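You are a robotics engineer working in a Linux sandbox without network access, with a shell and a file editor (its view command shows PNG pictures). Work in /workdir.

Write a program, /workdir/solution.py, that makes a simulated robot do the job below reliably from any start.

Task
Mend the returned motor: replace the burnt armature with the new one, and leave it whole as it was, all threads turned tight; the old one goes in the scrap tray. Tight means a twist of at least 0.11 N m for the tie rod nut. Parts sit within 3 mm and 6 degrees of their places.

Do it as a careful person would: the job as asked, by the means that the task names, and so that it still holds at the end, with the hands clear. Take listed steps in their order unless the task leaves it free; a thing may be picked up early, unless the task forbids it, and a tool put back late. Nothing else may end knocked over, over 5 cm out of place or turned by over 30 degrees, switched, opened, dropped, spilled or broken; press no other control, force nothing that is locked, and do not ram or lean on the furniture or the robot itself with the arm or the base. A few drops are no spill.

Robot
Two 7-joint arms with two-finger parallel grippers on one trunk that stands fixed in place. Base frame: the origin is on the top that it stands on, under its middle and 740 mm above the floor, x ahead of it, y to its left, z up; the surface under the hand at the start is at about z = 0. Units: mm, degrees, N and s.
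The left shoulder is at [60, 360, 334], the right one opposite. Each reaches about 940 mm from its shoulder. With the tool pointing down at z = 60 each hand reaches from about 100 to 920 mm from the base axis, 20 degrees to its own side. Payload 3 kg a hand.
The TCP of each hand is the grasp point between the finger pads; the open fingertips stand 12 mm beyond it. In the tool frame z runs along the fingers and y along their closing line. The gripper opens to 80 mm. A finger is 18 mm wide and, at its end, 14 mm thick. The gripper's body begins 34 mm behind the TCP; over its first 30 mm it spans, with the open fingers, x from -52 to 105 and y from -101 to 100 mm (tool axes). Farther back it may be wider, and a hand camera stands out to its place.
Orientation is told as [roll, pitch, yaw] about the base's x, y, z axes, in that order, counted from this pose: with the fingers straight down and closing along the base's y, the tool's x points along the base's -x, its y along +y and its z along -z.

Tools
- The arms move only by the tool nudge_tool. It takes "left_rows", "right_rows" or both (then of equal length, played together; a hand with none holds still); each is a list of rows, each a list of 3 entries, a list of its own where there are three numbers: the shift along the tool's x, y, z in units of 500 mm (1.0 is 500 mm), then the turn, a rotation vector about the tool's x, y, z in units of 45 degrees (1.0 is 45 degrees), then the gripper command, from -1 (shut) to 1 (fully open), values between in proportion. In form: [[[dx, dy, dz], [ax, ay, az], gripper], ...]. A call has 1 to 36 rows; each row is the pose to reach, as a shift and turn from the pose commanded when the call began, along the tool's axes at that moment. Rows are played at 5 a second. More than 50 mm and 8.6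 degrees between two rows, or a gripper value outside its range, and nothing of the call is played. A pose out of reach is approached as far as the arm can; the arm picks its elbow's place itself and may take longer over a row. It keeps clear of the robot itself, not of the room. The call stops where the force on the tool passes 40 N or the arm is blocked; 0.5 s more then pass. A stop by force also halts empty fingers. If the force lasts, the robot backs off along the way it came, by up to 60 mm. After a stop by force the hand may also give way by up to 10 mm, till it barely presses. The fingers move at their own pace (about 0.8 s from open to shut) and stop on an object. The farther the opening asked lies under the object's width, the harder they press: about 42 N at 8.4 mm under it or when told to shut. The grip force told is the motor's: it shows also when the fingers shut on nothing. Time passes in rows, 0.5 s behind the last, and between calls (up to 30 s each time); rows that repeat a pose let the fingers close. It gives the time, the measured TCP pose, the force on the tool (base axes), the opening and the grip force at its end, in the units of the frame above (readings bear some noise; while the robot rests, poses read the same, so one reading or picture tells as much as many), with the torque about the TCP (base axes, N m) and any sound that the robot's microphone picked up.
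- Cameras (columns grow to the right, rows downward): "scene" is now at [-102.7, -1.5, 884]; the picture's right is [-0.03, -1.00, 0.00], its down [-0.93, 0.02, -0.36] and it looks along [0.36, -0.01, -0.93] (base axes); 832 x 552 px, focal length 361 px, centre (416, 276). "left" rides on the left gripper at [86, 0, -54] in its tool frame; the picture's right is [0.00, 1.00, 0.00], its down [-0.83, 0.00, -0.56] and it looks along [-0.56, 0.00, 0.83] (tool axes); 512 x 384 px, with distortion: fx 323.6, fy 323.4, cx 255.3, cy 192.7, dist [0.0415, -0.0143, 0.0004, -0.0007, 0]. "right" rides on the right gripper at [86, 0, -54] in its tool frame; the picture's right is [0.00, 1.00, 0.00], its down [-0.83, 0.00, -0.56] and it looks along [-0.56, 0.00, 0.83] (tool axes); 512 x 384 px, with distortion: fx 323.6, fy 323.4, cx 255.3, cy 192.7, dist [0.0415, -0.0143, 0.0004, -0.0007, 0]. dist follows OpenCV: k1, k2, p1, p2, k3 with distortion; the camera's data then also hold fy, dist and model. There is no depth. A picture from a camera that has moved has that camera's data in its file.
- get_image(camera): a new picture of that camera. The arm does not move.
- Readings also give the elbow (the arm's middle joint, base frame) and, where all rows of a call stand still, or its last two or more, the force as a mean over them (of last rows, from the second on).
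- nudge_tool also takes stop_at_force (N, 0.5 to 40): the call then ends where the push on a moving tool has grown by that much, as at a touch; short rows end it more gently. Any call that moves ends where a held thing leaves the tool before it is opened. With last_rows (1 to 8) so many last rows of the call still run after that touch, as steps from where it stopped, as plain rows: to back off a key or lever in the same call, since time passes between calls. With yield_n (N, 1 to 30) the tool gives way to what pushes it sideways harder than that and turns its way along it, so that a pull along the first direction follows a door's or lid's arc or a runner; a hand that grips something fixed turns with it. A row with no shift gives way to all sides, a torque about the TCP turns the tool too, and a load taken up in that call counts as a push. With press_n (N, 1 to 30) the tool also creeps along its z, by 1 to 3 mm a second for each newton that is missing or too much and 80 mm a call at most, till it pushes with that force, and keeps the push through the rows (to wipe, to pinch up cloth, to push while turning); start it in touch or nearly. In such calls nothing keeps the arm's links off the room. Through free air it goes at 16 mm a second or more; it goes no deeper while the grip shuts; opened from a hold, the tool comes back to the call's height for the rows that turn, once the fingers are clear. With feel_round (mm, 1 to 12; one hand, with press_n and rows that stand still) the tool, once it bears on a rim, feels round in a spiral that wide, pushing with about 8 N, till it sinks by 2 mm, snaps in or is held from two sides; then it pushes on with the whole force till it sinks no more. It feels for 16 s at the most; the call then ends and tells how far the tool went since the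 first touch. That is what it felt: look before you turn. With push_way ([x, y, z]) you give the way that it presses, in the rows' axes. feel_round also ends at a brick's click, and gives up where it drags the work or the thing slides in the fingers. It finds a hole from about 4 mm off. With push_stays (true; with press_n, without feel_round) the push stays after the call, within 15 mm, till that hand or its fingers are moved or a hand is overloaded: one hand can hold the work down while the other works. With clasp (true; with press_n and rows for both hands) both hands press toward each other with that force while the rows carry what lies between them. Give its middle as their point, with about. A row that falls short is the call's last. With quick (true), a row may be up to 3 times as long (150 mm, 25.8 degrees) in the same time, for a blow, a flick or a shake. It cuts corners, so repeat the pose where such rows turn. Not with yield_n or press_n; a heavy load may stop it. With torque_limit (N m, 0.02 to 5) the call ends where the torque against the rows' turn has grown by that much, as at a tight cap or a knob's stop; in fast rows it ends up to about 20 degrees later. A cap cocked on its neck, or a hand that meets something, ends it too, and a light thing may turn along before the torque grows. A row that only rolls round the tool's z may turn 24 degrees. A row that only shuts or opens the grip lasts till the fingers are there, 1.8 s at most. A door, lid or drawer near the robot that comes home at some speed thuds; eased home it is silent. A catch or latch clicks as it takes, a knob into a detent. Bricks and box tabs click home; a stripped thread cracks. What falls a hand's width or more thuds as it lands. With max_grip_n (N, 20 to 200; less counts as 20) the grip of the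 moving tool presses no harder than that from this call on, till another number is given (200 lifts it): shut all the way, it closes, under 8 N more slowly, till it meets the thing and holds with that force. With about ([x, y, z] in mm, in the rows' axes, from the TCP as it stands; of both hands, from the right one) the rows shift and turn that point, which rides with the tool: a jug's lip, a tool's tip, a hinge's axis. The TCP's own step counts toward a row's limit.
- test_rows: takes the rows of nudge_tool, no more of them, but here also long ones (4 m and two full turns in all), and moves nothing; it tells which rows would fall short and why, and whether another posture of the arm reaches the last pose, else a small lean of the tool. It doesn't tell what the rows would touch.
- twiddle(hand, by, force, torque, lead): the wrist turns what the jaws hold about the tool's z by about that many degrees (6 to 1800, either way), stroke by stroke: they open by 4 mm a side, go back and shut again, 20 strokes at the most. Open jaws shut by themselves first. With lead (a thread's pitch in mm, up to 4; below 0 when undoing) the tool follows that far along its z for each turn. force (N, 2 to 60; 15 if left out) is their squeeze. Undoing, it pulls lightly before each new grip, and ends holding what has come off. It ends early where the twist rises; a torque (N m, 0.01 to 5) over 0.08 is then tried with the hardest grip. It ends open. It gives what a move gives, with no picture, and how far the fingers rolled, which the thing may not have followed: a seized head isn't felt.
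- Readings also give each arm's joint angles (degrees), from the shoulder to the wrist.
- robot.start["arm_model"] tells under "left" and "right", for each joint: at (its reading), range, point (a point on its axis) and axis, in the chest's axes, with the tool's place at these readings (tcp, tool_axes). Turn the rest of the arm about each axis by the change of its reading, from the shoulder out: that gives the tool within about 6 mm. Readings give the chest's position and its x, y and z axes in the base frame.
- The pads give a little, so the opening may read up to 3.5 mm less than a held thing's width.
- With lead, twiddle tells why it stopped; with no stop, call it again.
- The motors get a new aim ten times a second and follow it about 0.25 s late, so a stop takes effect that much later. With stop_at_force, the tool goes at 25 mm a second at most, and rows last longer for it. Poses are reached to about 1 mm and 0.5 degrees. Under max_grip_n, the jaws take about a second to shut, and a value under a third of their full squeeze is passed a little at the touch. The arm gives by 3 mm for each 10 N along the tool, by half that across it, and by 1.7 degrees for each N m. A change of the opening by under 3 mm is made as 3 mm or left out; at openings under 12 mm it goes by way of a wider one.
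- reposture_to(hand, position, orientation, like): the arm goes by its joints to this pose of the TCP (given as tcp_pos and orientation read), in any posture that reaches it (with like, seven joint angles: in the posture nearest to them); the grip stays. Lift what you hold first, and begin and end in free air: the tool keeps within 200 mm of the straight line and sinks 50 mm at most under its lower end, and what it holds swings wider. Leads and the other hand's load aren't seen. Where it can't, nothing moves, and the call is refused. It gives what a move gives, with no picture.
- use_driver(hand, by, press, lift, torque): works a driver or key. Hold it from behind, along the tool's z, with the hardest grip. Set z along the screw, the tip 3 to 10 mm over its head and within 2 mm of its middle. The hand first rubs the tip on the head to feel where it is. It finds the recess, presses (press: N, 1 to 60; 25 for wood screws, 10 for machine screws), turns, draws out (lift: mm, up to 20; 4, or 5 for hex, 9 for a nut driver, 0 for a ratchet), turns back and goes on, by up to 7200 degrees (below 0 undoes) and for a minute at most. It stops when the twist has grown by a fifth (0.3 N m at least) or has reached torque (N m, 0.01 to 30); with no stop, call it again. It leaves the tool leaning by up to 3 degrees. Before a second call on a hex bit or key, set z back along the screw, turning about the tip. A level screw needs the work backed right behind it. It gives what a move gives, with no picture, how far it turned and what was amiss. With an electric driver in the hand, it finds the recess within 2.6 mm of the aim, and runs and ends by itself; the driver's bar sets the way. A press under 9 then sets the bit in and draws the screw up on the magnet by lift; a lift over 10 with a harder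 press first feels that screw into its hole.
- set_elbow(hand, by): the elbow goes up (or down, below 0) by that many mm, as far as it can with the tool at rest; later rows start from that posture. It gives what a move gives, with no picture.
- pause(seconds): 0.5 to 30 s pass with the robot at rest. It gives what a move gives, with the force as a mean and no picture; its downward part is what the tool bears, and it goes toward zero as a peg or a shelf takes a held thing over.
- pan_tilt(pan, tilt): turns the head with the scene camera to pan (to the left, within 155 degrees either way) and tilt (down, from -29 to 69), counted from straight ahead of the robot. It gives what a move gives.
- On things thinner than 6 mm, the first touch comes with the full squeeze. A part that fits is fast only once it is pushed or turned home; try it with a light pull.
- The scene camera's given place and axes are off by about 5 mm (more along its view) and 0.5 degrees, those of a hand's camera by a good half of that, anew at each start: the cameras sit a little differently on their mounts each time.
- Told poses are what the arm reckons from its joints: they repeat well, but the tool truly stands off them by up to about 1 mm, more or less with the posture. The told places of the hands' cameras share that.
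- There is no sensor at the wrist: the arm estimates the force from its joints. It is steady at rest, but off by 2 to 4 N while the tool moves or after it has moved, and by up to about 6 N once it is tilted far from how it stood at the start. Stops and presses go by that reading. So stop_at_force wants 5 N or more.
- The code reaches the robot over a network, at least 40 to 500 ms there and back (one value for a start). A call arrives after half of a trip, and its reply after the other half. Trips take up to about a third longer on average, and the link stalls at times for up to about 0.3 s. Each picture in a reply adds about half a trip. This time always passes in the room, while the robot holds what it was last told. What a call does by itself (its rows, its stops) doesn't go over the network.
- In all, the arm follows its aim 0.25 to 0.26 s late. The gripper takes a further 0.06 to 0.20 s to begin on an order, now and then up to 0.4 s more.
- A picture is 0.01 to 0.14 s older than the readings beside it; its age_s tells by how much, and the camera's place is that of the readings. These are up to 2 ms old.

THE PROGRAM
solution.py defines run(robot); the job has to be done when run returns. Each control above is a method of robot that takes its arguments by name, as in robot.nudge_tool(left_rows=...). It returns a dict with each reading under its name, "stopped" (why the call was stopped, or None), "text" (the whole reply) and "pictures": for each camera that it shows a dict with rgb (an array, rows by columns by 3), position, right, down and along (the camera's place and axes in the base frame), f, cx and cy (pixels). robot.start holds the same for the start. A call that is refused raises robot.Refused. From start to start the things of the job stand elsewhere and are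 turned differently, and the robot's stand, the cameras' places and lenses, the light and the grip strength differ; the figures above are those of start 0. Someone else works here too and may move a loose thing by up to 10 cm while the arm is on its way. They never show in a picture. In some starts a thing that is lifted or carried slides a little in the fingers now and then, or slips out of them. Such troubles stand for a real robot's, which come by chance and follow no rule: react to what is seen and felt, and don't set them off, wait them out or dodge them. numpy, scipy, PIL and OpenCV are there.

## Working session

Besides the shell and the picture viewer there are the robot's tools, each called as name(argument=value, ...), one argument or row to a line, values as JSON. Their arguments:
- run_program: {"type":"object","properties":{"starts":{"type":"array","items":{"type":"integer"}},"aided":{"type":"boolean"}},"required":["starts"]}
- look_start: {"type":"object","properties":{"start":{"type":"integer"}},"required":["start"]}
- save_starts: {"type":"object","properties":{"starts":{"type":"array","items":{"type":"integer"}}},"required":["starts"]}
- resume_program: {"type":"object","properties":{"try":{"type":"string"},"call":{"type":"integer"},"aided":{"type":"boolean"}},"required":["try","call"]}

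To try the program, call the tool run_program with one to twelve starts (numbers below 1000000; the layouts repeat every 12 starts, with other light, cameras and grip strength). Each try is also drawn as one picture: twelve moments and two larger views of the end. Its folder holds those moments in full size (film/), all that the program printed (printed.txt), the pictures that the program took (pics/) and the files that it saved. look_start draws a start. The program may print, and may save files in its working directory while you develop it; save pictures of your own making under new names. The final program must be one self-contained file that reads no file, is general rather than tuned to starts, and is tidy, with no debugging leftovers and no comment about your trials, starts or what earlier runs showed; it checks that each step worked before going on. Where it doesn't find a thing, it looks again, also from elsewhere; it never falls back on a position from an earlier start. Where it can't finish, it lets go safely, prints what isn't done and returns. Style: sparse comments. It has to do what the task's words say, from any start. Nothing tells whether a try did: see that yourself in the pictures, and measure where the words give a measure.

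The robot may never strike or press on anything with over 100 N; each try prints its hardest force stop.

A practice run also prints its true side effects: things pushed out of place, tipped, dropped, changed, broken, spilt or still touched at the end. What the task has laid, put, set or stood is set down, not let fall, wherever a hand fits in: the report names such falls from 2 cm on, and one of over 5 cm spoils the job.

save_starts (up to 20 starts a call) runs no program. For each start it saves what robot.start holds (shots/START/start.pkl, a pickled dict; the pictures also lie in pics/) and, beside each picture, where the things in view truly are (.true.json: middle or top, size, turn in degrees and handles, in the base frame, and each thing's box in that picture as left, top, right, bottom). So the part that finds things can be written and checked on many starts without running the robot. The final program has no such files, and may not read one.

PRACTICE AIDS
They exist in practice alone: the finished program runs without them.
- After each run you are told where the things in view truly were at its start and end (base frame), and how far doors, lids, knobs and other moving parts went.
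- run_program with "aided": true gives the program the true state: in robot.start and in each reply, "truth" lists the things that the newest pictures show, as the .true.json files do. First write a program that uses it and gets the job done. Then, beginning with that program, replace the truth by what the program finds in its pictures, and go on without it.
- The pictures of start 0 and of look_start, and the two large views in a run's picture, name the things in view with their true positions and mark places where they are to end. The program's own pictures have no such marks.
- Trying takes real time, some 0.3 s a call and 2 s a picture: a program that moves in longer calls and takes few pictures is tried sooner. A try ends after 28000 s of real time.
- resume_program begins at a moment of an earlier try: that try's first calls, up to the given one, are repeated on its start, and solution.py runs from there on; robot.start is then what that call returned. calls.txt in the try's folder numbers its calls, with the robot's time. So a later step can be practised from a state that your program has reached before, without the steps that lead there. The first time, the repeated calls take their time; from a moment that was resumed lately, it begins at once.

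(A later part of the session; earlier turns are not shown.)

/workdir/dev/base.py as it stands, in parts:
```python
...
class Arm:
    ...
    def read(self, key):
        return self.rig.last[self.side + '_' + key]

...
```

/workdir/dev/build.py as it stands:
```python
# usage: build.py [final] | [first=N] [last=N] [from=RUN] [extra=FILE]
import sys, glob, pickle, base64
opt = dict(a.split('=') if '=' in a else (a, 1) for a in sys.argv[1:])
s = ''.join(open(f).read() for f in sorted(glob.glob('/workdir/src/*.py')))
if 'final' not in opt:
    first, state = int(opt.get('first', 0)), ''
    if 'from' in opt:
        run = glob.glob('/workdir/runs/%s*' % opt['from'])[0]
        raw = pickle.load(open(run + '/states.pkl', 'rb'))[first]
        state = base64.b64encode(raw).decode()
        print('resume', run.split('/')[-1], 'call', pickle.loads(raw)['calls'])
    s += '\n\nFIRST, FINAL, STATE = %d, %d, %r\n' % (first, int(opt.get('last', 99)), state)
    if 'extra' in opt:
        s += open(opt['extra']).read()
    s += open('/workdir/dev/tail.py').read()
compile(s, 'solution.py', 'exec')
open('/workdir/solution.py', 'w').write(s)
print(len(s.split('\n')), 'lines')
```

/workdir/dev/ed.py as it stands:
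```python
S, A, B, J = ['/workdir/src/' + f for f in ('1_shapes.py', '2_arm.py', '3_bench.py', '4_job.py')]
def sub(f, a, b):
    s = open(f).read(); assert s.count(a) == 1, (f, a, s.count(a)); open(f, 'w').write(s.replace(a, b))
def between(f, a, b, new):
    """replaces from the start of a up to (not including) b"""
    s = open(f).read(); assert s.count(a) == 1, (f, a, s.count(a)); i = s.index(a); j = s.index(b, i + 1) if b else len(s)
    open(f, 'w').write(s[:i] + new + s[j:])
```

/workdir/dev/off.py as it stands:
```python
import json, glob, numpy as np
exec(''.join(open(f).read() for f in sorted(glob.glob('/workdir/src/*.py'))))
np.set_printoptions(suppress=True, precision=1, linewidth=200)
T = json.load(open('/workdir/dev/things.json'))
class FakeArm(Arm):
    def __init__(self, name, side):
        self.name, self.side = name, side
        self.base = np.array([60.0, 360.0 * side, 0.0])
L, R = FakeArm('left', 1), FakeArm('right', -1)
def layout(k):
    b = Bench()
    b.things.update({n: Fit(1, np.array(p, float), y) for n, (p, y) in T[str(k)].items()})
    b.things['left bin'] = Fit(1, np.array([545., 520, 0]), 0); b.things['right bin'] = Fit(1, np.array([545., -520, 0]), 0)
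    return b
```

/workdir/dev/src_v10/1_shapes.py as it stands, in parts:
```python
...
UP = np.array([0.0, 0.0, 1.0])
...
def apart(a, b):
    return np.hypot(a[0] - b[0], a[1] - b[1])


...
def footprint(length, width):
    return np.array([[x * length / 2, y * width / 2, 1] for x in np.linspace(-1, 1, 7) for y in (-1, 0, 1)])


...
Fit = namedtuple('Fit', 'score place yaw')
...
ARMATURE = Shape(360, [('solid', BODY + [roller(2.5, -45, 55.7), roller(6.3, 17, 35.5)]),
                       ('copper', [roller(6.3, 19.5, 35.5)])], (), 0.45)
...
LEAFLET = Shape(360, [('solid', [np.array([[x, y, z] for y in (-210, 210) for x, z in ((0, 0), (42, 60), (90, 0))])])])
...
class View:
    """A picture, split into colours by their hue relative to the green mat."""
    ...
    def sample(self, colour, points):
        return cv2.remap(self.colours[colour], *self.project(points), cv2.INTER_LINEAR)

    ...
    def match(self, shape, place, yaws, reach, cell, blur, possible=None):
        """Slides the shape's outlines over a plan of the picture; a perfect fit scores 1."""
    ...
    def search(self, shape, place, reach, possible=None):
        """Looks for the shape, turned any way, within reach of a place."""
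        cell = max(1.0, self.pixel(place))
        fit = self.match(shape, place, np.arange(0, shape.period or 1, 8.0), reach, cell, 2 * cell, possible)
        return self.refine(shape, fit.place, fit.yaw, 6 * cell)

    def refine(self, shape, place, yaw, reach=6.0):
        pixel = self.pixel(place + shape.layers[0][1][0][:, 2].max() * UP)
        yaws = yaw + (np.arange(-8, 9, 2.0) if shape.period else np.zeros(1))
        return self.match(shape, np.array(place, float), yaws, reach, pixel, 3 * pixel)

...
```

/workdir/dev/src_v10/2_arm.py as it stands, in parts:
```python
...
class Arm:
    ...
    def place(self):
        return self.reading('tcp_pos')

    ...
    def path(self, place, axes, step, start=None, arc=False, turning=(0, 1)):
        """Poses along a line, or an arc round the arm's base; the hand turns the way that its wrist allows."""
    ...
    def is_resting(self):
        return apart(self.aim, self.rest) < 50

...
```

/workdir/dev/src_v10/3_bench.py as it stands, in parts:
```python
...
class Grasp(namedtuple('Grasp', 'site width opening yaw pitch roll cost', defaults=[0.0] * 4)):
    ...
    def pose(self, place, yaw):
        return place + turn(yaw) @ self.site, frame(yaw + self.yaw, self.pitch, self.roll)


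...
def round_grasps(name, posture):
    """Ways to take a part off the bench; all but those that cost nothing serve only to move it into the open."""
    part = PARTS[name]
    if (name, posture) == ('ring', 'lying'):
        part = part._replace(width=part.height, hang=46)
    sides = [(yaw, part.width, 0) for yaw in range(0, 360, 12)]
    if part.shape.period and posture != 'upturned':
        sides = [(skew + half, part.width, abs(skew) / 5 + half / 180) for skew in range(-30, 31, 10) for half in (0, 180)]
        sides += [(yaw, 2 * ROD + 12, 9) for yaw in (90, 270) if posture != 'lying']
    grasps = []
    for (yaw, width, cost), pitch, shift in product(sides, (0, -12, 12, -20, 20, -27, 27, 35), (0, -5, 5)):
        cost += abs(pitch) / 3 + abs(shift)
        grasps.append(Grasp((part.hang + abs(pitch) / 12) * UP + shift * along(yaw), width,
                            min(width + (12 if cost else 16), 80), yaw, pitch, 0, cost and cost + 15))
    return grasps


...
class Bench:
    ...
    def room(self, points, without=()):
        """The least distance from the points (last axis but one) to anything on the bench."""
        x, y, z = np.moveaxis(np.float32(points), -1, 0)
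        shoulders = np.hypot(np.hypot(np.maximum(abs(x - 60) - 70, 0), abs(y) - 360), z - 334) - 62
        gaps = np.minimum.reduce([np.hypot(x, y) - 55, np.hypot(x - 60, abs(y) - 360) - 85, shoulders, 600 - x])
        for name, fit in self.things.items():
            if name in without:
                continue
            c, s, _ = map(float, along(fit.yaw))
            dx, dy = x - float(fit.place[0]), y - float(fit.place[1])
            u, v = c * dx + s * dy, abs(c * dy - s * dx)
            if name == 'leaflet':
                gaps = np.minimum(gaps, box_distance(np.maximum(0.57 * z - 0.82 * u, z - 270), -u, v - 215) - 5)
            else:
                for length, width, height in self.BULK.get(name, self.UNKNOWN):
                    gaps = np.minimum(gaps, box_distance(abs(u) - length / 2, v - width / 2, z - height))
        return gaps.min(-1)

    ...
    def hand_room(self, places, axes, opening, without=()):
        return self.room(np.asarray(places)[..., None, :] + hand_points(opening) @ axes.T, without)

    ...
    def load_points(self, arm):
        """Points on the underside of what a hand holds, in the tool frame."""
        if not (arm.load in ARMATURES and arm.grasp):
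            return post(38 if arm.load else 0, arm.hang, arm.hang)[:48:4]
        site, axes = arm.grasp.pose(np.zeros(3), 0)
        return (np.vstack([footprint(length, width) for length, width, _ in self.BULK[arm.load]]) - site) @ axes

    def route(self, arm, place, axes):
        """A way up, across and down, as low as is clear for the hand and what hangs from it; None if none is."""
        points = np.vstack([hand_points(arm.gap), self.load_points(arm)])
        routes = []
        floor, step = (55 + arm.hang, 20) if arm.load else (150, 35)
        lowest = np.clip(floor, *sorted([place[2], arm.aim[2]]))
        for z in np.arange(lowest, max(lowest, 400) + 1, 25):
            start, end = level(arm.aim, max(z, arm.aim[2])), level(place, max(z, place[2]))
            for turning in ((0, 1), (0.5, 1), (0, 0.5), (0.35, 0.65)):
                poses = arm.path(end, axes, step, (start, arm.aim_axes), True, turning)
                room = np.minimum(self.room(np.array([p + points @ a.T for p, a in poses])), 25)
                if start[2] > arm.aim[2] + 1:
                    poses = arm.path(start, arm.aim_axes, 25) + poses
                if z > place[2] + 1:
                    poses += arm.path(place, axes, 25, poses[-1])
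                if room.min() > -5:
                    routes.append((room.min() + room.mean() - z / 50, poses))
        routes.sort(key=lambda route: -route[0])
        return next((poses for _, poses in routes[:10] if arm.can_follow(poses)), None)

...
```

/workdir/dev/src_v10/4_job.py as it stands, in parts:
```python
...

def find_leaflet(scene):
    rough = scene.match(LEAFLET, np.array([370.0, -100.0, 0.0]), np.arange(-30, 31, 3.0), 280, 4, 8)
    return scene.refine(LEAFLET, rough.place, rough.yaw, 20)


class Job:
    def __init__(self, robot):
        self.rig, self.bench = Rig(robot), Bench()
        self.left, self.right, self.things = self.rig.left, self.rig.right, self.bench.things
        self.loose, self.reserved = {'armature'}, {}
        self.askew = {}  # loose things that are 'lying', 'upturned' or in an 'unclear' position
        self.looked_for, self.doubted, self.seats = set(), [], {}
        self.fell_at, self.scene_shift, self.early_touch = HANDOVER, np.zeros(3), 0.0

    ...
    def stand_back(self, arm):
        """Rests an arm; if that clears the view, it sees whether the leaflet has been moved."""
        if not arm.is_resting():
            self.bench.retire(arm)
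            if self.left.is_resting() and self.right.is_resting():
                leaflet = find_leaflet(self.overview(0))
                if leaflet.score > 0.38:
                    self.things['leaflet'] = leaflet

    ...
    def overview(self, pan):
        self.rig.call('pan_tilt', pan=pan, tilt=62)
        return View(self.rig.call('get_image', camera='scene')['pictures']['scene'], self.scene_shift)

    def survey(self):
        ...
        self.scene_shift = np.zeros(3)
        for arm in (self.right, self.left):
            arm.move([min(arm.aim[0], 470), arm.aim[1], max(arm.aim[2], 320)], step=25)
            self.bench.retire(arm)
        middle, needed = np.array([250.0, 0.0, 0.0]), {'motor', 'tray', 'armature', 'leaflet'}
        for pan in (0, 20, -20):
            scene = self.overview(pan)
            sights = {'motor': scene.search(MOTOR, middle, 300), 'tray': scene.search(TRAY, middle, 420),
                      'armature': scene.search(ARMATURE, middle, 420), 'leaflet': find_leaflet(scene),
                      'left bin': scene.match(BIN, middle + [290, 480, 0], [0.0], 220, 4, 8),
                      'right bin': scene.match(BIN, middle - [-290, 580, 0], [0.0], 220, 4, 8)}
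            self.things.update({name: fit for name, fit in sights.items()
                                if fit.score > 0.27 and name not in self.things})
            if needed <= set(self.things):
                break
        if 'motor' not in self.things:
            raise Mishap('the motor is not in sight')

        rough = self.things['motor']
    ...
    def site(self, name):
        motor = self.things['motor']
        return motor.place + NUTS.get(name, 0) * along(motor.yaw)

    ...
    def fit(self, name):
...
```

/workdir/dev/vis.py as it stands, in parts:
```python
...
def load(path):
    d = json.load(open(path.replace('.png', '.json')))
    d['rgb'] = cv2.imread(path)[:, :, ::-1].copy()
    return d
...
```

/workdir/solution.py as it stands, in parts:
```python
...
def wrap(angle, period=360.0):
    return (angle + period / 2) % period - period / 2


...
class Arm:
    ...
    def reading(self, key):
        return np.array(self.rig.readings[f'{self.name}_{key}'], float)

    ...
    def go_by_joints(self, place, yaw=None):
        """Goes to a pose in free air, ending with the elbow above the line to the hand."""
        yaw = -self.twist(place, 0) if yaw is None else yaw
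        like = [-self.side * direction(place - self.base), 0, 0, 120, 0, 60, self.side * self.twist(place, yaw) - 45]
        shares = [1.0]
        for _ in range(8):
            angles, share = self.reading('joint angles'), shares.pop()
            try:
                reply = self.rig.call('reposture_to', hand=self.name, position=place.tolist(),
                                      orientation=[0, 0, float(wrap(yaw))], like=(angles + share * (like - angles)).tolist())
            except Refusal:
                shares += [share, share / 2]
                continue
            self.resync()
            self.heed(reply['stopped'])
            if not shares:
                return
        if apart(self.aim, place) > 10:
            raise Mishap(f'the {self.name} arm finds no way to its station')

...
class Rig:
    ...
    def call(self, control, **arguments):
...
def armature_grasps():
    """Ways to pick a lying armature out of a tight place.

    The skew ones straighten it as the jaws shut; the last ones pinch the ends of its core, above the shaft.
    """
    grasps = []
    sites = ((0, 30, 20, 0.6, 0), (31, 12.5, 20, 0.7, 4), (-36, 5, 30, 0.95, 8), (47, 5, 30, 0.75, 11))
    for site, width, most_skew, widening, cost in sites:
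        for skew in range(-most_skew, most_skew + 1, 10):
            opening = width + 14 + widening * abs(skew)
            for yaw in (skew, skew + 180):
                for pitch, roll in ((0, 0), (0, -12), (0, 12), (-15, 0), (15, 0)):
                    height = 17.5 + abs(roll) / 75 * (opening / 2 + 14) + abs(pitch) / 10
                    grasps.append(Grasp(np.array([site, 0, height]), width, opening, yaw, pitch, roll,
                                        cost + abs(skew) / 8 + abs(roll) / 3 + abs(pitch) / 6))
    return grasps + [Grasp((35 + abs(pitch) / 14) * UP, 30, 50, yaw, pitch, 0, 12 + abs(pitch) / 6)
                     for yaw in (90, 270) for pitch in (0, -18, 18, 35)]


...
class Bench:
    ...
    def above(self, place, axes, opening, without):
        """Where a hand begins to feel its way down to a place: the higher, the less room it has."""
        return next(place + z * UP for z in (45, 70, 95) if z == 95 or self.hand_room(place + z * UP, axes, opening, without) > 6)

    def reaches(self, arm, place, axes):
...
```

```bash
cd /workdir && cat runs/062_start202/printed.txt | cut -c1-200 | head -30; cat > dev/t3.py <<'E'
import sys, pickle; sys.path.insert(0,'dev')
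from off import *
b = layout(10)
b.things['leaflet'] = Fit(1, np.array([354., -253, 0]), -7)
for p in ([486, -17], [486,-25], [486,-32], [450, -17], [420,-17]):
  for yaw0 in (0, 45, 90):
    b.things['first nut'] = fit = Fit(1, np.array(p + [0.]), yaw0)
    gs = round_grasps('first nut', 'lying')
    rooms = [b.hand_room(*g.pose(*fit[1:]), g.opening, ['first nut']) for g in gs]
    i = int(np.argmax(rooms)); print(p, yaw0, round(float(rooms[i]),1), gs[i], sum(r > -2 for r in rooms))
E
python dev/t3.py
```

```text
Trouble in "fit the first nut": the first nut slipped out of the left hand
Trouble in "fit the first nut": the first nut slipped out of the left hand
Trouble in "fit the first nut": the right hand has no room at the first nut
Trouble in "fit the first nut": the right hand has no room at the first nut
Trouble in "fit the first nut": the right hand has no room at the first nut
Trouble in "fit the first nut": the right hand has no room at the first nut
Trouble in "fit the first nut": the right hand has no room at the first nut
Trouble in "fit the first nut": the right hand has no room at the first nut
Trouble in "fit the first nut": the right hand has no room at the first nut
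Trouble in "fit the first nut": the right hand has no room at the first nut
Not done: fit the first nut, fit the second nut, tighten the nuts, check the motor
[486, -17] 0 3.6 Grasp(site=array([ 0.5,  5. , 17.2]), width=14.5, opening=26.5, yaw=264, pitch=-27, roll=0, cost=29.0) 3
[486, -17] 45 -0.6 Grasp(site=array([ 4. ,  2.9, 17.2]), width=14.5, opening=26.5, yaw=216, pitch=-27, roll=0, cost=29.0) 2
[486, -17] 90 0.8 Grasp(site=array([ 5. , -0. , 17.2]), width=14.5, opening=26.5, yaw=180, pitch=-27, roll=0, cost=29.0) 1
[486, -25] 0 -2.0 Grasp(site=array([ 0.5,  5. , 17.2]), width=14.5, opening=26.5, yaw=264, pitch=-27, roll=0, cost=29.0) 1
[486, -25] 45 -4.8 Grasp(site=array([ 4. ,  2.9, 17.2]), width=14.5, opening=26.5, yaw=216, pitch=-27, roll=0, cost=29.0) 0
[486, -25] 90 -6.0 Grasp(site=array([ 5. , -0. , 17.2]), width=14.5, opening=26.5, yaw=180, pitch=-27, roll=0, cost=29.0) 0
[486, -32] 0 -8.9 Grasp(site=array([ 0.5,  5. , 17.2]), width=14.5, opening=26.5, yaw=264, pitch=-27, roll=0, cost=29.0) 0
[486, -32] 45 -11.7 Grasp(site=array([ 4. ,  2.9, 17.2]), width=14.5, opening=26.5, yaw=216, pitch=-27, roll=0, cost=29.0) 0
[486, -32] 90 -13.0 Grasp(site=array([ 5. , -0. , 17.2]), width=14.5, opening=26.5, yaw=180, pitch=-27, roll=0, cost=29.0) 0
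[450, -17] 0 2.3 Grasp(site=array([ 0.5,  5. , 17.2]), width=14.5, opening=26.5, yaw=264, pitch=-27, roll=0, cost=29.0) 2
[450, -17] 45 -0.9 Grasp(site=array([ 3.3,  3.7, 17.2]), width=14.5, opening=26.5, yaw=228, pitch=-27, roll=0, cost=29.0) 2
[450, -17] 90 -0.0 Grasp(site=array([ 5. , -0. , 17.2]), width=14.5, opening=26.5, yaw=180, pitch=-27, roll=0, cost=29.0) 1
[420, -17] 0 2.4 Grasp(site=array([-0.5,  5. , 17.2]), width=14.5, opening=26.5, yaw=276, pitch=-27, roll=0, cost=29.0) 8
[420, -17] 45 2.5 Grasp(site=array([ 3.3,  3.7, 17.2]), width=14.5, opening=26.5, yaw=228, pitch=-27, roll=0, cost=29.0) 4
[420, -17] 90 1.4 Grasp(site=array([ 4.9,  1. , 17.2]), width=14.5, opening=26.5, yaw=192, pitch=-27, roll=0, cost=29.0) 4
```

```bash
cd /workdir && ls runs/062_start202 runs/062_start202/film; ls runs/062_start202/pics | tail -30 | tr '\n' ' '
```

```text
runs/062_start202:
calls.txt
film
film.png
pics
printed.txt
solution.py

runs/062_start202/film:
00_0s.png
01_65s.png
02_150s.png
03_306s.png
04_599s.png
05_785s.png
06_1194s.png
07_1508s.png
08_1613s.png
09_1696s.png
10_1751s.png
11_1799s.png
864_left.json 864_left.png 867_left.json 867_left.png 870_left.json 870_left.png 878_scene.json 878_scene.png 884_scene.json 884_scene.png 889_left.json 889_left.png 892_left.json 892_left.png 895_left.json 895_left.png 903_scene.json 903_scene.png 909_scene.json 909_scene.png 914_left.json 914_left.png 917_left.json 917_left.png 920_left.json 920_left.png 928_scene.json 928_scene.png 934_scene.json 934_scene.png 
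```

```bash
cd /workdir && python - <<'E'
import sys; sys.path.insert(0,'dev')
from ed import *
between(J, "def find_leaflet(scene):", "class Job:", '''def find_leaflet(scene, place, reach):
    def backed(places):
        """The leaflet fills the picture behind its front edge, unlike things that happen to stand in a row."""
        offsets = product((80, 120, 160), range(-120, 121, 40), [0])
        return np.mean([scene.sample('solid', places + offset) for offset in offsets], 0) > 0.88

    rough = scene.match(LEAFLET, place, np.arange(-30, 31, 3.0), reach, 4, 8, backed)
    return scene.refine(LEAFLET, rough.place, rough.yaw, 20)


''')
sub(J, """            if self.left.is_resting() and self.right.is_resting():
                leaflet = find_leaflet(self.overview(0))
""", """            if self.left.is_resting() and self.right.is_resting() and 'leaflet' in self.things:
                leaflet = find_leaflet(self.overview(0), self.things['leaflet'].place, 110)
""")
sub(J, """                      'armature': scene.search(ARMATURE, middle, 420), 'leaflet': find_leaflet(scene),
""", """                      'armature': scene.search(ARMATURE, middle, 420),
                      'leaflet': find_leaflet(scene, middle + [120, -100, 0], 280),
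""")
sub(B, """        return (np.vstack([footprint(length, width) for length, width, _ in self.BULK[arm.load]]) - site) @ axes
""", """        points = np.vstack([footprint(length, width) for length, width, _ in self.BULK[arm.load]]) - site
        if abs(site[0]) > 20:  # held by one end, it may droop
            points = np.vstack([points, points * [0.6, 1, 1] - 0.8 * abs(points[:, :1]) * UP])
        return points @ axes
""")
sub(B, """        lowest = np.clip(floor, *sorted([place[2], arm.aim[2]]))
""", """        lowest = max(np.clip(floor, *sorted([place[2], arm.aim[2]])), points[:, 2].max() + 10)
""")
sub(B, "(0, -5, 5)):", "(0, -5, 5, -7.5, 7.5)):")
sub(B, "v - 215) - 5)", "v - 212) - 5)")
E
cat > dev/t1.py <<'E'
import sys, pickle; sys.path.insert(0,'dev')
from vis import load
from off import *
import time
for r in sorted(glob.glob('runs/062*')):
    out = []; old = None
    for f in sorted(glob.glob(r + '/pics/*_scene.png'))[1:4]:
        v = View(load(f)); t = time.time()
        fit = find_leaflet(v, np.array([370., -100, 0]), 280)
        out.append('%s %.2f %s %.0f' % (f.split('/')[-1][:3], fit.score, fit.place[:2].round(), fit.yaw))
        if old:
            g = find_leaflet(v, old.place, 110); out[-1] += ' (%.0f)' % apart(g.place, fit.place)
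        old = fit
    print(r[5:], ' | '.join(out), '%.1f' % (time.time() - t))
E
python dev/t1.py; python dev/t3.py | cut -c1-120; awk 'length>124{print FILENAME": "FNR": "length}' src/*.py
```

```text
062_start192 012 0.40 [310. -89.] 1 | 409 0.46 [331. -73.] -1 (0) | 428 0.46 [331. -73.] -1 (0) 0.1
062_start193 013 0.55 [ 396. -201.] 4 | 355 0.55 [ 396. -201.] 4 (0) | 374 0.55 [ 396. -201.] 4 (0) 0.1
062_start194 013 0.51 [428. -94.] -1 | 367 0.51 [428. -94.] -1 (0) | 386 0.51 [428. -94.] -1 (0) 0.1
062_start195 013 0.53 [ 402. -194.] 2 | 357 0.52 [ 402. -194.] 2 (0) | 373 0.52 [ 402. -194.] 2 (0) 0.1
062_start196 013 0.54 [ 376. -244.] 15 | 355 0.54 [ 376. -244.] 15 (0) | 375 0.54 [ 376. -244.] 15 (0) 0.1
062_start197 013 0.55 [414. -68.] -3 | 378 0.55 [414. -68.] -3 (0) | 397 0.55 [414. -68.] -3 (0) 0.1
062_start198 013 0.55 [387. -40.] 4 | 364 0.54 [387. -40.] 4 (0) | 383 0.54 [387. -40.] 4 (0) 0.1
062_start199 013 0.52 [361. -18.] 12 | 364 0.52 [362. -19.] 12 (0) | 387 0.52 [362. -19.] 12 (1) 0.1
062_start200 013 0.54 [ 379. -301.] 11 | 357 0.54 [ 379. -301.] 11 (0) | 376 0.54 [ 379. -301.] 11 (0) 0.1
062_start201 013 0.52 [370. -94.] 9 | 068 0.52 [370. -94.] 9 (0) | 085 0.52 [370. -94.] 9 (0) 0.1
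062_start202 013 0.53 [ 354. -253.] -7 | 357 0.53 [ 354. -253.] -7 (0) | 376 0.53 [ 354. -253.] -7 (0) 0.1
062_start203 012 0.52 [439.  28.] 2 | 323 0.52 [439.  28.] 1 (0) | 345 0.51 [439.  28.] 2 (0) 0.1
[486, -17] 0 4.3 Grasp(site=array([ 0.8,  7.5, 16.7]), width=14.5, opening=26.5, yaw=264, pitch=-20, roll=0, cost=29.166
[486, -17] 45 2.4 Grasp(site=array([ 5. ,  5.6, 17.2]), width=14.5, opening=26.5, yaw=228, pitch=-27, roll=0, cost=31.5)
[486, -17] 90 5.7 Grasp(site=array([ 7.5, -0. , 17.2]), width=14.5, opening=26.5, yaw=180, pitch=-27, roll=0, cost=31.5)
[486, -25] 0 3.4 Grasp(site=array([ 0.8,  7.5, 17.2]), width=14.5, opening=26.5, yaw=264, pitch=-27, roll=0, cost=31.5) 
[486, -25] 45 -1.0 Grasp(site=array([ 6.1,  4.4, 17.2]), width=14.5, opening=26.5, yaw=216, pitch=-27, roll=0, cost=31.5
[486, -25] 90 -1.3 Grasp(site=array([ 7.5, -0. , 17.2]), width=14.5, opening=26.5, yaw=180, pitch=-27, roll=0, cost=31.5
[486, -32] 0 -3.4 Grasp(site=array([ 0.8,  7.5, 17.2]), width=14.5, opening=26.5, yaw=264, pitch=-27, roll=0, cost=31.5)
[486, -32] 45 -6.2 Grasp(site=array([ 6.1,  4.4, 17.2]), width=14.5, opening=26.5, yaw=216, pitch=-27, roll=0, cost=31.5
[486, -32] 90 -7.5 Grasp(site=array([ 7.5, -0. , 17.2]), width=14.5, opening=26.5, yaw=180, pitch=-27, roll=0, cost=31.5
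[450, -17] 0 7.6 Grasp(site=array([ 0.8,  7.5, 17.2]), width=14.5, opening=26.5, yaw=264, pitch=-27, roll=0, cost=31.5) 
[450, -17] 45 4.6 Grasp(site=array([ 5. ,  5.6, 17.2]), width=14.5, opening=26.5, yaw=228, pitch=-27, roll=0, cost=31.5)
[450, -17] 90 5.5 Grasp(site=array([ 7.5, -0. , 17.2]), width=14.5, opening=26.5, yaw=180, pitch=-27, roll=0, cost=31.5)
[420, -17] 0 6.7 Grasp(site=array([-0.8,  7.5, 17.2]), width=14.5, opening=26.5, yaw=276, pitch=-27, roll=0, cost=31.5) 
[420, -17] 45 7.0 Grasp(site=array([ 5. ,  5.6, 17.2]), width=14.5, opening=26.5, yaw=228, pitch=-27, roll=0, cost=31.5)
[420, -17] 90 6.7 Grasp(site=array([ 7.5, -0. , 17.2]), width=14.5, opening=26.5, yaw=180, pitch=-27, roll=0, cost=31.5)
src/2_arm.py: 203: 125
src/3_bench.py: 133: 130
```

```bash
cd /workdir && python - <<'E'
import sys; sys.path.insert(0,'dev')
from ed import *
sub(B, """    grasps = []
    for (yaw, width, cost), pitch, shift in product(sides, (0, -12, 12, -20, 20, -27, 27, 35), (0, -5, 5, -7.5, 7.5)):
""", """    leans = [*product((0, -12, 12, -20, 20, -27, 27, 35), (0, -5, 5)), (-20, -7.5), (-27, -7.5)]
    grasps = []
    for (yaw, width, cost), (pitch, shift) in product(sides, leans):
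""")
sub(A, """            angles, share = self.reading('joint angles'), shares.pop()
            try:
                reply = self.rig.call('reposture_to', hand=self.name, position=place.tolist(),
                                      orientation=[0, 0, float(wrap(yaw))], like=(angles + share * (like - angles)).tolist())
""", """            angles, share = self.reading('joint angles'), shares.pop()
            posture = angles + share * (like - angles)
            try:
                reply = self.rig.call('reposture_to', hand=self.name, position=place.tolist(),
                                      orientation=[0, 0, float(wrap(yaw))], like=posture.tolist())
""")
sub(B, """        return next(place + z * UP for z in (45, 70, 95) if z == 95 or self.hand_room(place + z * UP, axes, opening, without) > 6)
""", """        clear = (z for z in (45, 70) if self.hand_room(place + z * UP, axes, opening, without) > 6)
        return place + next(clear, 95) * UP
""")
E
python dev/t3.py | cut -c1-120 | head -4; cp -r src dev/src_v11; python dev/build.py final; python -m pyflakes solution.py 2>/dev/null; python -c "import ast;ast.parse(open('solution.py').read())"; wc solution.py
```

```text
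[486, -17] 0 4.3 Grasp(site=array([ 0.8,  7.5, 16.7]), width=14.5, opening=26.5, yaw=264, pitch=-20, roll=0, cost=29.166
[486, -17] 45 2.4 Grasp(site=array([ 5. ,  5.6, 17.2]), width=14.5, opening=26.5, yaw=228, pitch=-27, roll=0, cost=31.5)
[486, -17] 90 5.7 Grasp(site=array([ 7.5, -0. , 17.2]), width=14.5, opening=26.5, yaw=180, pitch=-27, roll=0, cost=31.5)
[486, -25] 0 3.4 Grasp(site=array([ 0.8,  7.5, 17.2]), width=14.5, opening=26.5, yaw=264, pitch=-27, roll=0, cost=31.5) 
1711 lines
 1710  9827 82852 solution.py
```

run_program(
  starts=[204,205,206,207,208,209,210,211,212,213,214,215],
)

```text
start 204: the program ran to its end; ended at 2136 s after 1054 calls; force stops 0; side effects: none; picture: runs/068_start204/film.png
truly, at the start (base frame, mm): motor housing middle [210.0, 0.0, 76.0], turned -90.0 degrees; new armature middle [131.0, -195.0, 15.0], turned -110.0 degrees; brush ring middle [210.0, 0.0, 82.0], turned -90.0 degrees; end shield middle [210.0, 0.0, 101.0], turned -90.0 degrees; tie rod nut middle [210.0, 31.0, 122.0], turned -90.0 degrees; tie rod nut middle [210.0, -31.0, 122.0], turned -90.0 degrees; scrap tray top [304.0, 300.0, 4.0], turned -63.0 degrees; returned motor leaflet middle [400.0, -90.0, 133.0], turned -89.0 degrees; parts bin middle [545.0, 520.0, 35.0], turned -90.0 degrees; scrap tray middle [304.0, 300.0, 15.0], turned -63.0 degrees
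truly, at the end (base frame, mm): motor housing middle [210.0, -1.0, 76.0], turned -90.0 degrees; new armature middle [210.0, -1.0, 64.0], turned 167.0 degrees; brush ring middle [210.0, -1.0, 82.0], turned -90.0 degrees; end shield middle [209.0, -1.0, 101.0], turned 90.0 degrees; tie rod nut middle [210.0, 30.0, 122.0], turned -131.0 degrees; tie rod nut middle [210.0, -32.0, 122.0], turned -83.0 degrees; burnt armature middle [310.0, 299.0, 19.0], turned 26.0 degrees; scrap tray top [304.0, 300.0, 4.0], turned -63.0 degrees
Trouble in "lay the new armature ready": the armature slipped out of the left hand
Trouble in "fit the spacer": the spacer slipped out of the left hand
Trouble in "fit the shield": the left hand closed to 0 mm on a thing of 45 mm
The motor is mended and the burnt armature is in the scrap tray.

start 205: the program ran to its end; ended at 1670 s after 784 calls; force stops 0; side effects: none; picture: runs/068_start205/film.png
truly, at the start (base frame, mm): motor housing middle [210.0, -150.0, 76.0], turned -90.0 degrees; new armature middle [317.0, -256.0, 15.0], turned 134.0 degrees; brush ring middle [210.0, -150.0, 82.0], turned -90.0 degrees; end shield middle [210.0, -150.0, 101.0], turned -90.0 degrees; tie rod nut middle [210.0, -119.0, 122.0], turned -90.0 degrees; tie rod nut middle [210.0, -181.0, 122.0], turned -90.0 degrees; scrap tray top [251.0, 192.0, 4.0], turned -104.0 degrees; returned motor leaflet middle [504.0, -189.0, 133.0], turned -86.0 degrees; parts bin middle [545.0, -670.0, 35.0], turned -90.0 degrees; scrap tray middle [251.0, 192.0, 15.0], turned -104.0 degrees
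truly, at the end (base frame, mm): motor housing middle [210.0, -150.0, 76.0], turned -91.0 degrees; new armature middle [210.0, -150.0, 64.0], turned 138.0 degrees; brush ring middle [210.0, -149.0, 82.0], turned -91.0 degrees; end shield middle [210.0, -149.0, 101.0], turned -91.0 degrees; tie rod nut middle [210.0, -119.0, 122.0], turned -142.0 degrees; tie rod nut middle [209.0, -181.0, 122.0], turned -86.0 degrees; burnt armature middle [248.0, 194.0, 19.0], turned 166.0 degrees; scrap tray top [251.0, 192.0, 4.0], turned -104.0 degrees
Trouble in "fit the spacer": the spacer seems to have moved
The motor is mended and the burnt armature is in the scrap tray.

start 206: the program ran to its end; ended at 2366 s after 1119 calls; force stops 0; side effects: none; picture: runs/068_start206/film.png
truly, at the start (base frame, mm): motor housing middle [210.0, -150.0, 76.0], turned -90.0 degrees; new armature middle [332.0, -263.0, 15.0], turned 130.0 degrees; brush ring middle [210.0, -150.0, 82.0], turned -90.0 degrees; end shield middle [210.0, -150.0, 101.0], turned -90.0 degrees; tie rod nut middle [210.0, -119.0, 122.0], turned -90.0 degrees; tie rod nut middle [210.0, -181.0, 122.0], turned -90.0 degrees; scrap tray top [204.0, 197.0, 4.0], turned -124.0 degrees; returned motor leaflet middle [501.0, -91.0, 133.0], turned -91.0 degrees; parts bin middle [545.0, -670.0, 35.0], turned -90.0 degrees
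truly, at the end (base frame, mm): motor housing middle [209.0, -149.0, 76.0], turned -90.0 degrees; new armature middle [403.0, -722.0, 15.0], turned -177.0 degrees; brush ring middle [311.0, 98.0, 6.0], turned -29.0 degrees; rear bearing middle [352.0, -90.0, 4.0], turned 0.0 degrees; end shield middle [328.0, -234.0, 14.0], turned 0.0 degrees; tie rod nut middle [303.0, -138.0, 7.0], turned 75.0 degrees; tie rod nut middle [208.0, -29.0, 7.0], turned -152.0 degrees; burnt armature middle [202.0, 194.0, 19.0], turned -124.0 degrees; scrap tray top [204.0, 197.0, 4.0], turned -124.0 degrees
Trouble in "lay the new armature ready": the armature slipped out of the left hand
Trouble in "fit the armature": the armature slipped out of the right hand
Trouble in "fit the armature": the armature is not on the motor
Trouble in "fit the armature": the armature is not on the motor
Trouble in "fit the armature": the armature is not on the motor
Trouble in "fit the armature": the armature is not on the motor
Trouble in "fit the armature": the armature is not on the motor
Trouble in "fit the armature": the armature is not on the motor
Trouble in "fit the armature": the armature is not on the motor
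Trouble in "fit the armature": the armature is not on the motor
Trouble in "fit the armature": the armature is not on the motor
Not done: fit the armature, fit the ring, fit the spacer, fit the bearing, fit the shield, fit the first nut, fit the second nut, tighten the nuts, check the motor

start 207: the program ran to its end; ended at 1789 s after 774 calls; force stops 0; side effects: none; picture: runs/068_start207/film.png
truly, at the start (base frame, mm): motor housing middle [210.0, -150.0, 76.0], turned -90.0 degrees; new armature middle [324.0, -341.0, 15.0], turned -110.0 degrees; brush ring middle [210.0, -150.0, 82.0], turned -90.0 degrees; end shield middle [210.0, -150.0, 101.0], turned -90.0 degrees; tie rod nut middle [210.0, -119.0, 122.0], turned -90.0 degrees; tie rod nut middle [210.0, -181.0, 122.0], turned -90.0 degrees; scrap tray top [216.0, 120.0, 4.0], turned -80.0 degrees; parts bin middle [545.0, -670.0, 35.0], turned -90.0 degrees; returned motor leaflet middle [493.0, -195.0, 133.0], turned -88.0 degrees
truly, at the end (base frame, mm): motor housing middle [210.0, -150.0, 76.0], turned -90.0 degrees; new armature middle [209.0, -151.0, 64.0], turned 11.0 degrees; brush ring middle [210.0, -151.0, 82.0], turned -90.0 degrees; end shield middle [209.0, -151.0, 101.0], turned -90.0 degrees; tie rod nut middle [209.0, -119.0, 122.0], turned -122.0 degrees; tie rod nut middle [210.0, -181.0, 122.0], turned -102.0 degrees; burnt armature middle [219.0, 119.0, 19.0], turned 2.0 degrees; scrap tray top [216.0, 120.0, 4.0], turned -80.0 degrees
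Trouble in "fit the spacer": the hand met something beside the spacer
The motor is mended and the burnt armature is in the scrap tray.

start 208: the program ran to its end; ended at 1859 s after 787 calls; force stops 0; side effects: none; picture: runs/068_start208/film.png
truly, at the start (base frame, mm): motor housing middle [210.0, -150.0, 76.0], turned -90.0 degrees; new armature middle [95.0, -142.0, 15.0], turned -74.0 degrees; brush ring middle [210.0, -150.0, 82.0], turned -90.0 degrees; end shield middle [210.0, -150.0, 101.0], turned -90.0 degrees; tie rod nut middle [210.0, -119.0, 122.0], turned -90.0 degrees; tie rod nut middle [210.0, -181.0, 122.0], turned -90.0 degrees; scrap tray top [246.0, 179.0, 4.0], turned -76.0 degrees; returned motor leaflet middle [461.0, -218.0, 133.0], turned -74.0 degrees; parts bin middle [545.0, -670.0, 35.0], turned -90.0 degrees
truly, at the end (base frame, mm): motor housing middle [210.0, -150.0, 76.0], turned -90.0 degrees; new armature middle [210.0, -150.0, 64.0], turned -167.0 degrees; brush ring middle [210.0, -151.0, 82.0], turned -90.0 degrees; end shield middle [210.0, -150.0, 101.0], turned -91.0 degrees; tie rod nut middle [209.0, -119.0, 122.0], turned -96.0 degrees; tie rod nut middle [210.0, -181.0, 122.0], turned -86.0 degrees; burnt armature middle [250.0, 180.0, 19.0], turned 14.0 degrees; scrap tray top [246.0, 179.0, 4.0], turned -76.0 degrees
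The motor is mended and the burnt armature is in the scrap tray.

start 209: the program ran to its end; ended at 1959 s after 995 calls; force stops 0; side effects: none; picture: runs/068_start209/film.png
truly, at the start (base frame, mm): motor housing middle [210.0, -150.0, 76.0], turned -90.0 degrees; new armature middle [340.0, -311.0, 15.0], turned 48.0 degrees; brush ring middle [210.0, -150.0, 82.0], turned -90.0 degrees; end shield middle [210.0, -150.0, 101.0], turned -90.0 degrees; tie rod nut middle [210.0, -119.0, 122.0], turned -90.0 degrees; tie rod nut middle [210.0, -181.0, 122.0], turned -90.0 degrees; scrap tray top [158.0, 88.0, 4.0], turned -89.0 degrees; returned motor leaflet middle [510.0, -77.0, 133.0], turned -93.0 degrees; parts bin middle [545.0, -670.0, 35.0], turned -90.0 degrees
truly, at the end (base frame, mm): motor housing middle [210.0, -150.0, 76.0], turned -91.0 degrees; new armature middle [210.0, -151.0, 64.0], turned -48.0 degrees; brush ring middle [210.0, -151.0, 82.0], turned -91.0 degrees; end shield middle [209.0, -151.0, 101.0], turned 89.0 degrees; tie rod nut middle [211.0, -119.0, 122.0], turned -59.0 degrees; tie rod nut middle [210.0, -181.0, 122.0], turned -43.0 degrees; burnt armature middle [124.0, 142.0, 19.0], turned -167.0 degrees; scrap tray top [132.0, 140.0, 4.0], turned -78.0 degrees
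Trouble in "lay the new armature ready": the armature seems to have moved
Trouble in "lay the new armature ready": the armature slipped out of the left hand
Trouble in "lay the new armature ready": the armature is lost
Trouble in "lay the new armature ready": the armature seems to have moved
Trouble in "take off the first nut": the first nut slipped out of the left hand
Trouble in "take off the shield": the left hand was stopped: stopped in row 29 (left hand): the held thing left the tool; the commanded pose is now the measured one
Trouble in "take off the shield": the shield slipped out of the left hand
Trouble in "fit the first nut": the first nut slipped out of the left hand
The motor is mended and the burnt armature is in the scrap tray.

start 210: the program ran to its end; ended at 1799 s after 803 calls; force stops 0; side effects: none; picture: runs/068_start210/film.png
truly, at the start (base frame, mm): motor housing middle [210.0, -150.0, 76.0], turned -90.0 degrees; new armature middle [275.0, -271.0, 15.0], turned 137.0 degrees; brush ring middle [210.0, -150.0, 82.0], turned -90.0 degrees; end shield middle [210.0, -150.0, 101.0], turned -90.0 degrees; tie rod nut middle [210.0, -119.0, 122.0], turned -90.0 degrees; tie rod nut middle [210.0, -181.0, 122.0], turned -90.0 degrees; scrap tray top [181.0, 173.0, 4.0], turned -105.0 degrees; returned motor leaflet middle [491.0, -31.0, 133.0], turned -86.0 degrees; parts bin middle [545.0, -670.0, 35.0], turned -90.0 degrees
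truly, at the end (base frame, mm): motor housing middle [210.0, -150.0, 76.0], turned -89.0 degrees; new armature middle [209.0, -150.0, 64.0], turned 142.0 degrees; brush ring middle [210.0, -150.0, 82.0], turned -89.0 degrees; end shield middle [210.0, -150.0, 101.0], turned -89.0 degrees; tie rod nut middle [210.0, -119.0, 122.0], turned -31.0 degrees; tie rod nut middle [211.0, -181.0, 122.0], turned -57.0 degrees; burnt armature middle [177.0, 154.0, 19.0], turned -105.0 degrees; scrap tray top [181.0, 173.0, 4.0], turned -105.0 degrees
Trouble in "take off the second nut": the second nut slipped out of the left hand
Trouble in "fit the armature": the armature slipped out of the right hand
The motor is mended and the burnt armature is in the scrap tray.

start 211: the program ran to its end; ended at 1601 s after 736 calls; force stops 0; side effects: none; picture: runs/068_start211/film.png
truly, at the start (base frame, mm): motor housing middle [210.0, 50.0, 76.0], turned -90.0 degrees; new armature middle [236.0, -38.0, 15.0], turned -162.0 degrees; brush ring middle [210.0, 50.0, 82.0], turned -90.0 degrees; end shield middle [210.0, 50.0, 101.0], turned -90.0 degrees; tie rod nut middle [210.0, 81.0, 122.0], turned -90.0 degrees; tie rod nut middle [210.0, 19.0, 122.0], turned -90.0 degrees; scrap tray top [321.0, 361.0, 4.0], turned -87.0 degrees; returned motor leaflet middle [457.0, -4.0, 133.0], turned -78.0 degrees; scrap tray middle [321.0, 361.0, 15.0], turned -87.0 degrees; parts bin middle [545.0, 570.0, 35.0], turned -90.0 degrees
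truly, at the end (base frame, mm): motor housing middle [210.0, 50.0, 76.0], turned -91.0 degrees; new armature middle [209.0, 49.0, 64.0], turned -140.0 degrees; brush ring middle [209.0, 49.0, 82.0], turned -91.0 degrees; end shield middle [210.0, 49.0, 101.0], turned -91.0 degrees; tie rod nut middle [210.0, 81.0, 122.0], turned -77.0 degrees; tie rod nut middle [209.0, 19.0, 122.0], turned -103.0 degrees; burnt armature middle [326.0, 358.0, 19.0], turned 25.0 degrees; scrap tray top [321.0, 361.0, 4.0], turned -87.0 degrees
The motor is mended and the burnt armature is in the scrap tray.

start 212: the program ran to its end; ended at 1561 s after 747 calls; force stops 1, the hardest at 40 N; side effects: none; picture: runs/068_start212/film.png
truly, at the start (base frame, mm): motor housing middle [210.0, -150.0, 76.0], turned -90.0 degrees; new armature middle [276.0, -41.0, 15.0], turned -62.0 degrees; brush ring middle [210.0, -150.0, 82.0], turned -90.0 degrees; end shield middle [210.0, -150.0, 101.0], turned -90.0 degrees; tie rod nut middle [210.0, -119.0, 122.0], turned -90.0 degrees; tie rod nut middle [210.0, -181.0, 122.0], turned -90.0 degrees; scrap tray top [254.0, 181.0, 4.0], turned -68.0 degrees; returned motor leaflet middle [471.0, -270.0, 133.0], turned -78.0 degrees; parts bin middle [545.0, -670.0, 35.0], turned -90.0 degrees; scrap tray middle [254.0, 181.0, 15.0], turned -68.0 degrees
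truly, at the end (base frame, mm): motor housing middle [210.0, -150.0, 76.0], turned -90.0 degrees; new armature middle [210.0, -150.0, 64.0], turned 168.0 degrees; brush ring middle [210.0, -150.0, 82.0], turned -90.0 degrees; end shield middle [210.0, -150.0, 101.0], turned -91.0 degrees; tie rod nut middle [210.0, -119.0, 122.0], turned -73.0 degrees; tie rod nut middle [209.0, -181.0, 122.0], turned -75.0 degrees; burnt armature middle [255.0, 180.0, 19.0], turned -158.0 degrees; scrap tray top [254.0, 181.0, 4.0], turned -68.0 degrees
The motor is mended and the burnt armature is in the scrap tray.

start 213: the program ran to its end; ended at 1935 s after 930 calls; force stops 0; side effects: none; picture: runs/068_start213/film.png
truly, at the start (base frame, mm): motor housing middle [210.0, -150.0, 76.0], turned -90.0 degrees; new armature middle [244.0, -267.0, 15.0], turned -96.0 degrees; brush ring middle [210.0, -150.0, 82.0], turned -90.0 degrees; end shield middle [210.0, -150.0, 101.0], turned -90.0 degrees; tie rod nut middle [210.0, -119.0, 122.0], turned -90.0 degrees; tie rod nut middle [210.0, -181.0, 122.0], turned -90.0 degrees; scrap tray top [177.0, 139.0, 4.0], turned -106.0 degrees; returned motor leaflet middle [472.0, -79.0, 133.0], turned -81.0 degrees; parts bin middle [545.0, -670.0, 35.0], turned -90.0 degrees; scrap tray middle [177.0, 139.0, 15.0], turned -106.0 degrees
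truly, at the end (base frame, mm): motor housing middle [210.0, -150.0, 76.0], turned -91.0 degrees; new armature middle [209.0, -150.0, 64.0], turned 141.0 degrees; brush ring middle [209.0, -150.0, 82.0], turned -91.0 degrees; end shield middle [209.0, -150.0, 101.0], turned 89.0 degrees; tie rod nut middle [210.0, -119.0, 122.0], turned -98.0 degrees; tie rod nut middle [209.0, -181.0, 122.0], turned 127.0 degrees; burnt armature middle [176.0, 142.0, 19.0], turned -75.0 degrees; scrap tray top [177.0, 139.0, 4.0], turned -106.0 degrees
Trouble in "take off the shield": the left hand was stopped: stopped in row 12 (left hand): the held thing left the tool; the commanded pose is now the measured one
Trouble in "take off the shield": the shield slipped out of the left hand
Trouble in "fit the bearing": the bearing slipped out of the left hand
Trouble in "fit the shield": the shield slipped out of the left hand
The motor is mended and the burnt armature is in the scrap tray.

start 214: the program ran to its end; ended at 758 s after 406 calls; force stops 0; side effects: none; picture: runs/068_start214/film.png
truly, at the start (base frame, mm): motor housing middle [210.0, -150.0, 76.0], turned -90.0 degrees; new armature middle [99.0, -171.0, 15.0], turned 165.0 degrees; brush ring middle [210.0, -150.0, 82.0], turned -90.0 degrees; end shield middle [210.0, -150.0, 101.0], turned -90.0 degrees; tie rod nut middle [210.0, -119.0, 122.0], turned -90.0 degrees; tie rod nut middle [210.0, -181.0, 122.0], turned -90.0 degrees; scrap tray top [203.0, 109.0, 4.0], turned -98.0 degrees; returned motor leaflet middle [447.0, -253.0, 133.0], turned -96.0 degrees
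truly, at the end (base frame, mm): motor housing middle [210.0, -150.0, 76.0], turned -90.0 degrees; new armature middle [346.0, 68.0, 15.0], turned 150.0 degrees; brush ring middle [209.0, -150.0, 82.0], turned -90.0 degrees; rear bearing middle [210.0, -149.0, 106.0], turned -90.0 degrees; end shield middle [353.0, 173.0, 14.0], turned -150.0 degrees; burnt armature middle [210.0, -149.0, 64.0], turned -90.0 degrees; scrap tray top [203.0, 109.0, 4.0], turned -98.0 degrees
Trouble in "take out the old armature": the old armature slipped out of the left hand
Trouble in "take off the bearing": the right hand has no room at the old armature
Trouble in "take off the bearing": the right hand has no room at the old armature
Trouble in "take off the bearing": the right hand has no room at the old armature
Trouble in "take off the bearing": the right hand has no room at the old armature
Trouble in "take off the bearing": the right hand has no room at the old armature
Trouble in "take off the bearing": the right hand has no room at the old armature
Trouble in "take off the bearing": the right hand has no room at the old armature
Trouble in "take off the bearing": the right hand has no room at the old armature
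Trouble in "take off the bearing": the right hand has no room at the old armature
Trouble in "take off the bearing": the right hand has no room at the old armature
Not done: take off the bearing, take off the spacer, take off the ring, scrap the old armature, fit the armature, fit the ring, fit the spacer, fit the bearing, fit the shield, fit the first nut, fit the second nut, tighten the nuts, check the motor

start 215: the program ran to its end; ended at 1546 s after 731 calls; force stops 0; side effects: none; picture: runs/068_start215/film.png
truly, at the start (base frame, mm): motor housing middle [210.0, -50.0, 76.0], turned -90.0 degrees; new armature middle [299.0, -141.0, 15.0], turned 100.0 degrees; brush ring middle [210.0, -50.0, 82.0], turned -90.0 degrees; end shield middle [210.0, -50.0, 101.0], turned -90.0 degrees; tie rod nut middle [210.0, -19.0, 122.0], turned -90.0 degrees; tie rod nut middle [210.0, -81.0, 122.0], turned -90.0 degrees; scrap tray top [135.0, 157.0, 4.0], turned -77.0 degrees; returned motor leaflet middle [522.0, 32.0, 133.0], turned -89.0 degrees; parts bin middle [545.0, 470.0, 35.0], turned -90.0 degrees
truly, at the end (base frame, mm): motor housing middle [210.0, -50.0, 76.0], turned -90.0 degrees; new armature middle [210.0, -50.0, 64.0], turned 22.0 degrees; brush ring middle [210.0, -50.0, 82.0], turned 90.0 degrees; end shield middle [210.0, -50.0, 101.0], turned -90.0 degrees; tie rod nut middle [209.0, -19.0, 122.0], turned -60.0 degrees; tie rod nut middle [210.0, -81.0, 122.0], turned -73.0 degrees; burnt armature middle [146.0, 143.0, 19.0], turned 12.0 degrees; scrap tray top [135.0, 157.0, 4.0], turned -77.0 degrees
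Trouble in "fit the ring": the ring seems to have moved
The motor is mended and the burnt armature is in the scrap tray.
```

```bash
cd /workdir; ls runs | tail -12; grep -n -i "stop" runs/068_start212/calls.txt | grep -v stop_at_force | cut -c1-260 | head -20; head -c 1200 runs/068_start214/calls.txt; wc -l runs/068_start{206,212,214}/calls.txt
```

```text
068_start204
068_start205
068_start206
068_start207
068_start208
068_start209
068_start210
068_start211
068_start212
068_start213
068_start214
068_start215
1 0.8 s nudge_tool
2 1.0 s test_rows
3 2.4 s nudge_tool
4 6.0 s reposture_to
5 6.9 s nudge_tool
6 7.0 s test_rows
7 11.5 s nudge_tool
8 15.4 s reposture_to
9 16.7 s pan_tilt
10 16.9 s get_image
11 20.0 s reposture_to
12 23.1 s reposture_to
13 23.2 s test_rows
14 24.8 s nudge_tool
15 25.0 s get_image
16 25.6 s test_rows
17 27.9 s nudge_tool
18 28.0 s get_image
19 28.4 s test_rows
20 33.9 s nudge_tool
21 34.0 s get_image
22 37.1 s test_rows
23 40.9 s nudge_tool
24 41.1 s get_image
25 41.7 s test_rows
26 41.8 s test_rows
27 43.1 s nudge_tool
28 43.3 s test_rows
29 46.7 s nudge_tool
30 46.9 s get_image
31 52.4 s nudge_tool
32 53.4 s nudge_tool
33 55.3 s nudge_tool
34 55.4 s test_rows
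35 56.3 s test_rows
36 56.5 s test_rows
37 56.6 s test_rows
38 56.9 s test_rows
39 64.8 s nudge_tool
40 66.3 s nudge_tool
41 71.0 s nudge_tool
42 72.5 s nudge_tool
43 74.1 s nudge_tool
44 74.3 s test_rows
45 76.4 s nudge_tool
46 76.5 s get_image
47 77.2 s test_rows
48 82.5 s nudge_tool
49 82.6 s get_image
50 83.4 s test_rows
51 83.6 s test_rows
52 84.3 s test_rows
53 84.5 s test_rows
54 84.8 s test_rows
55 88.8 s nudge_tool
56 90.2 s nudge_tool
57 93.9 s nudge_tool
58 95.0 s nudge_tool
59 96.2 s nudge_tool 1119 runs/068_start206/calls.txt
  747 runs/068_start212/calls.txt
  406 runs/068_start214/calls.txt
 2272 total
```

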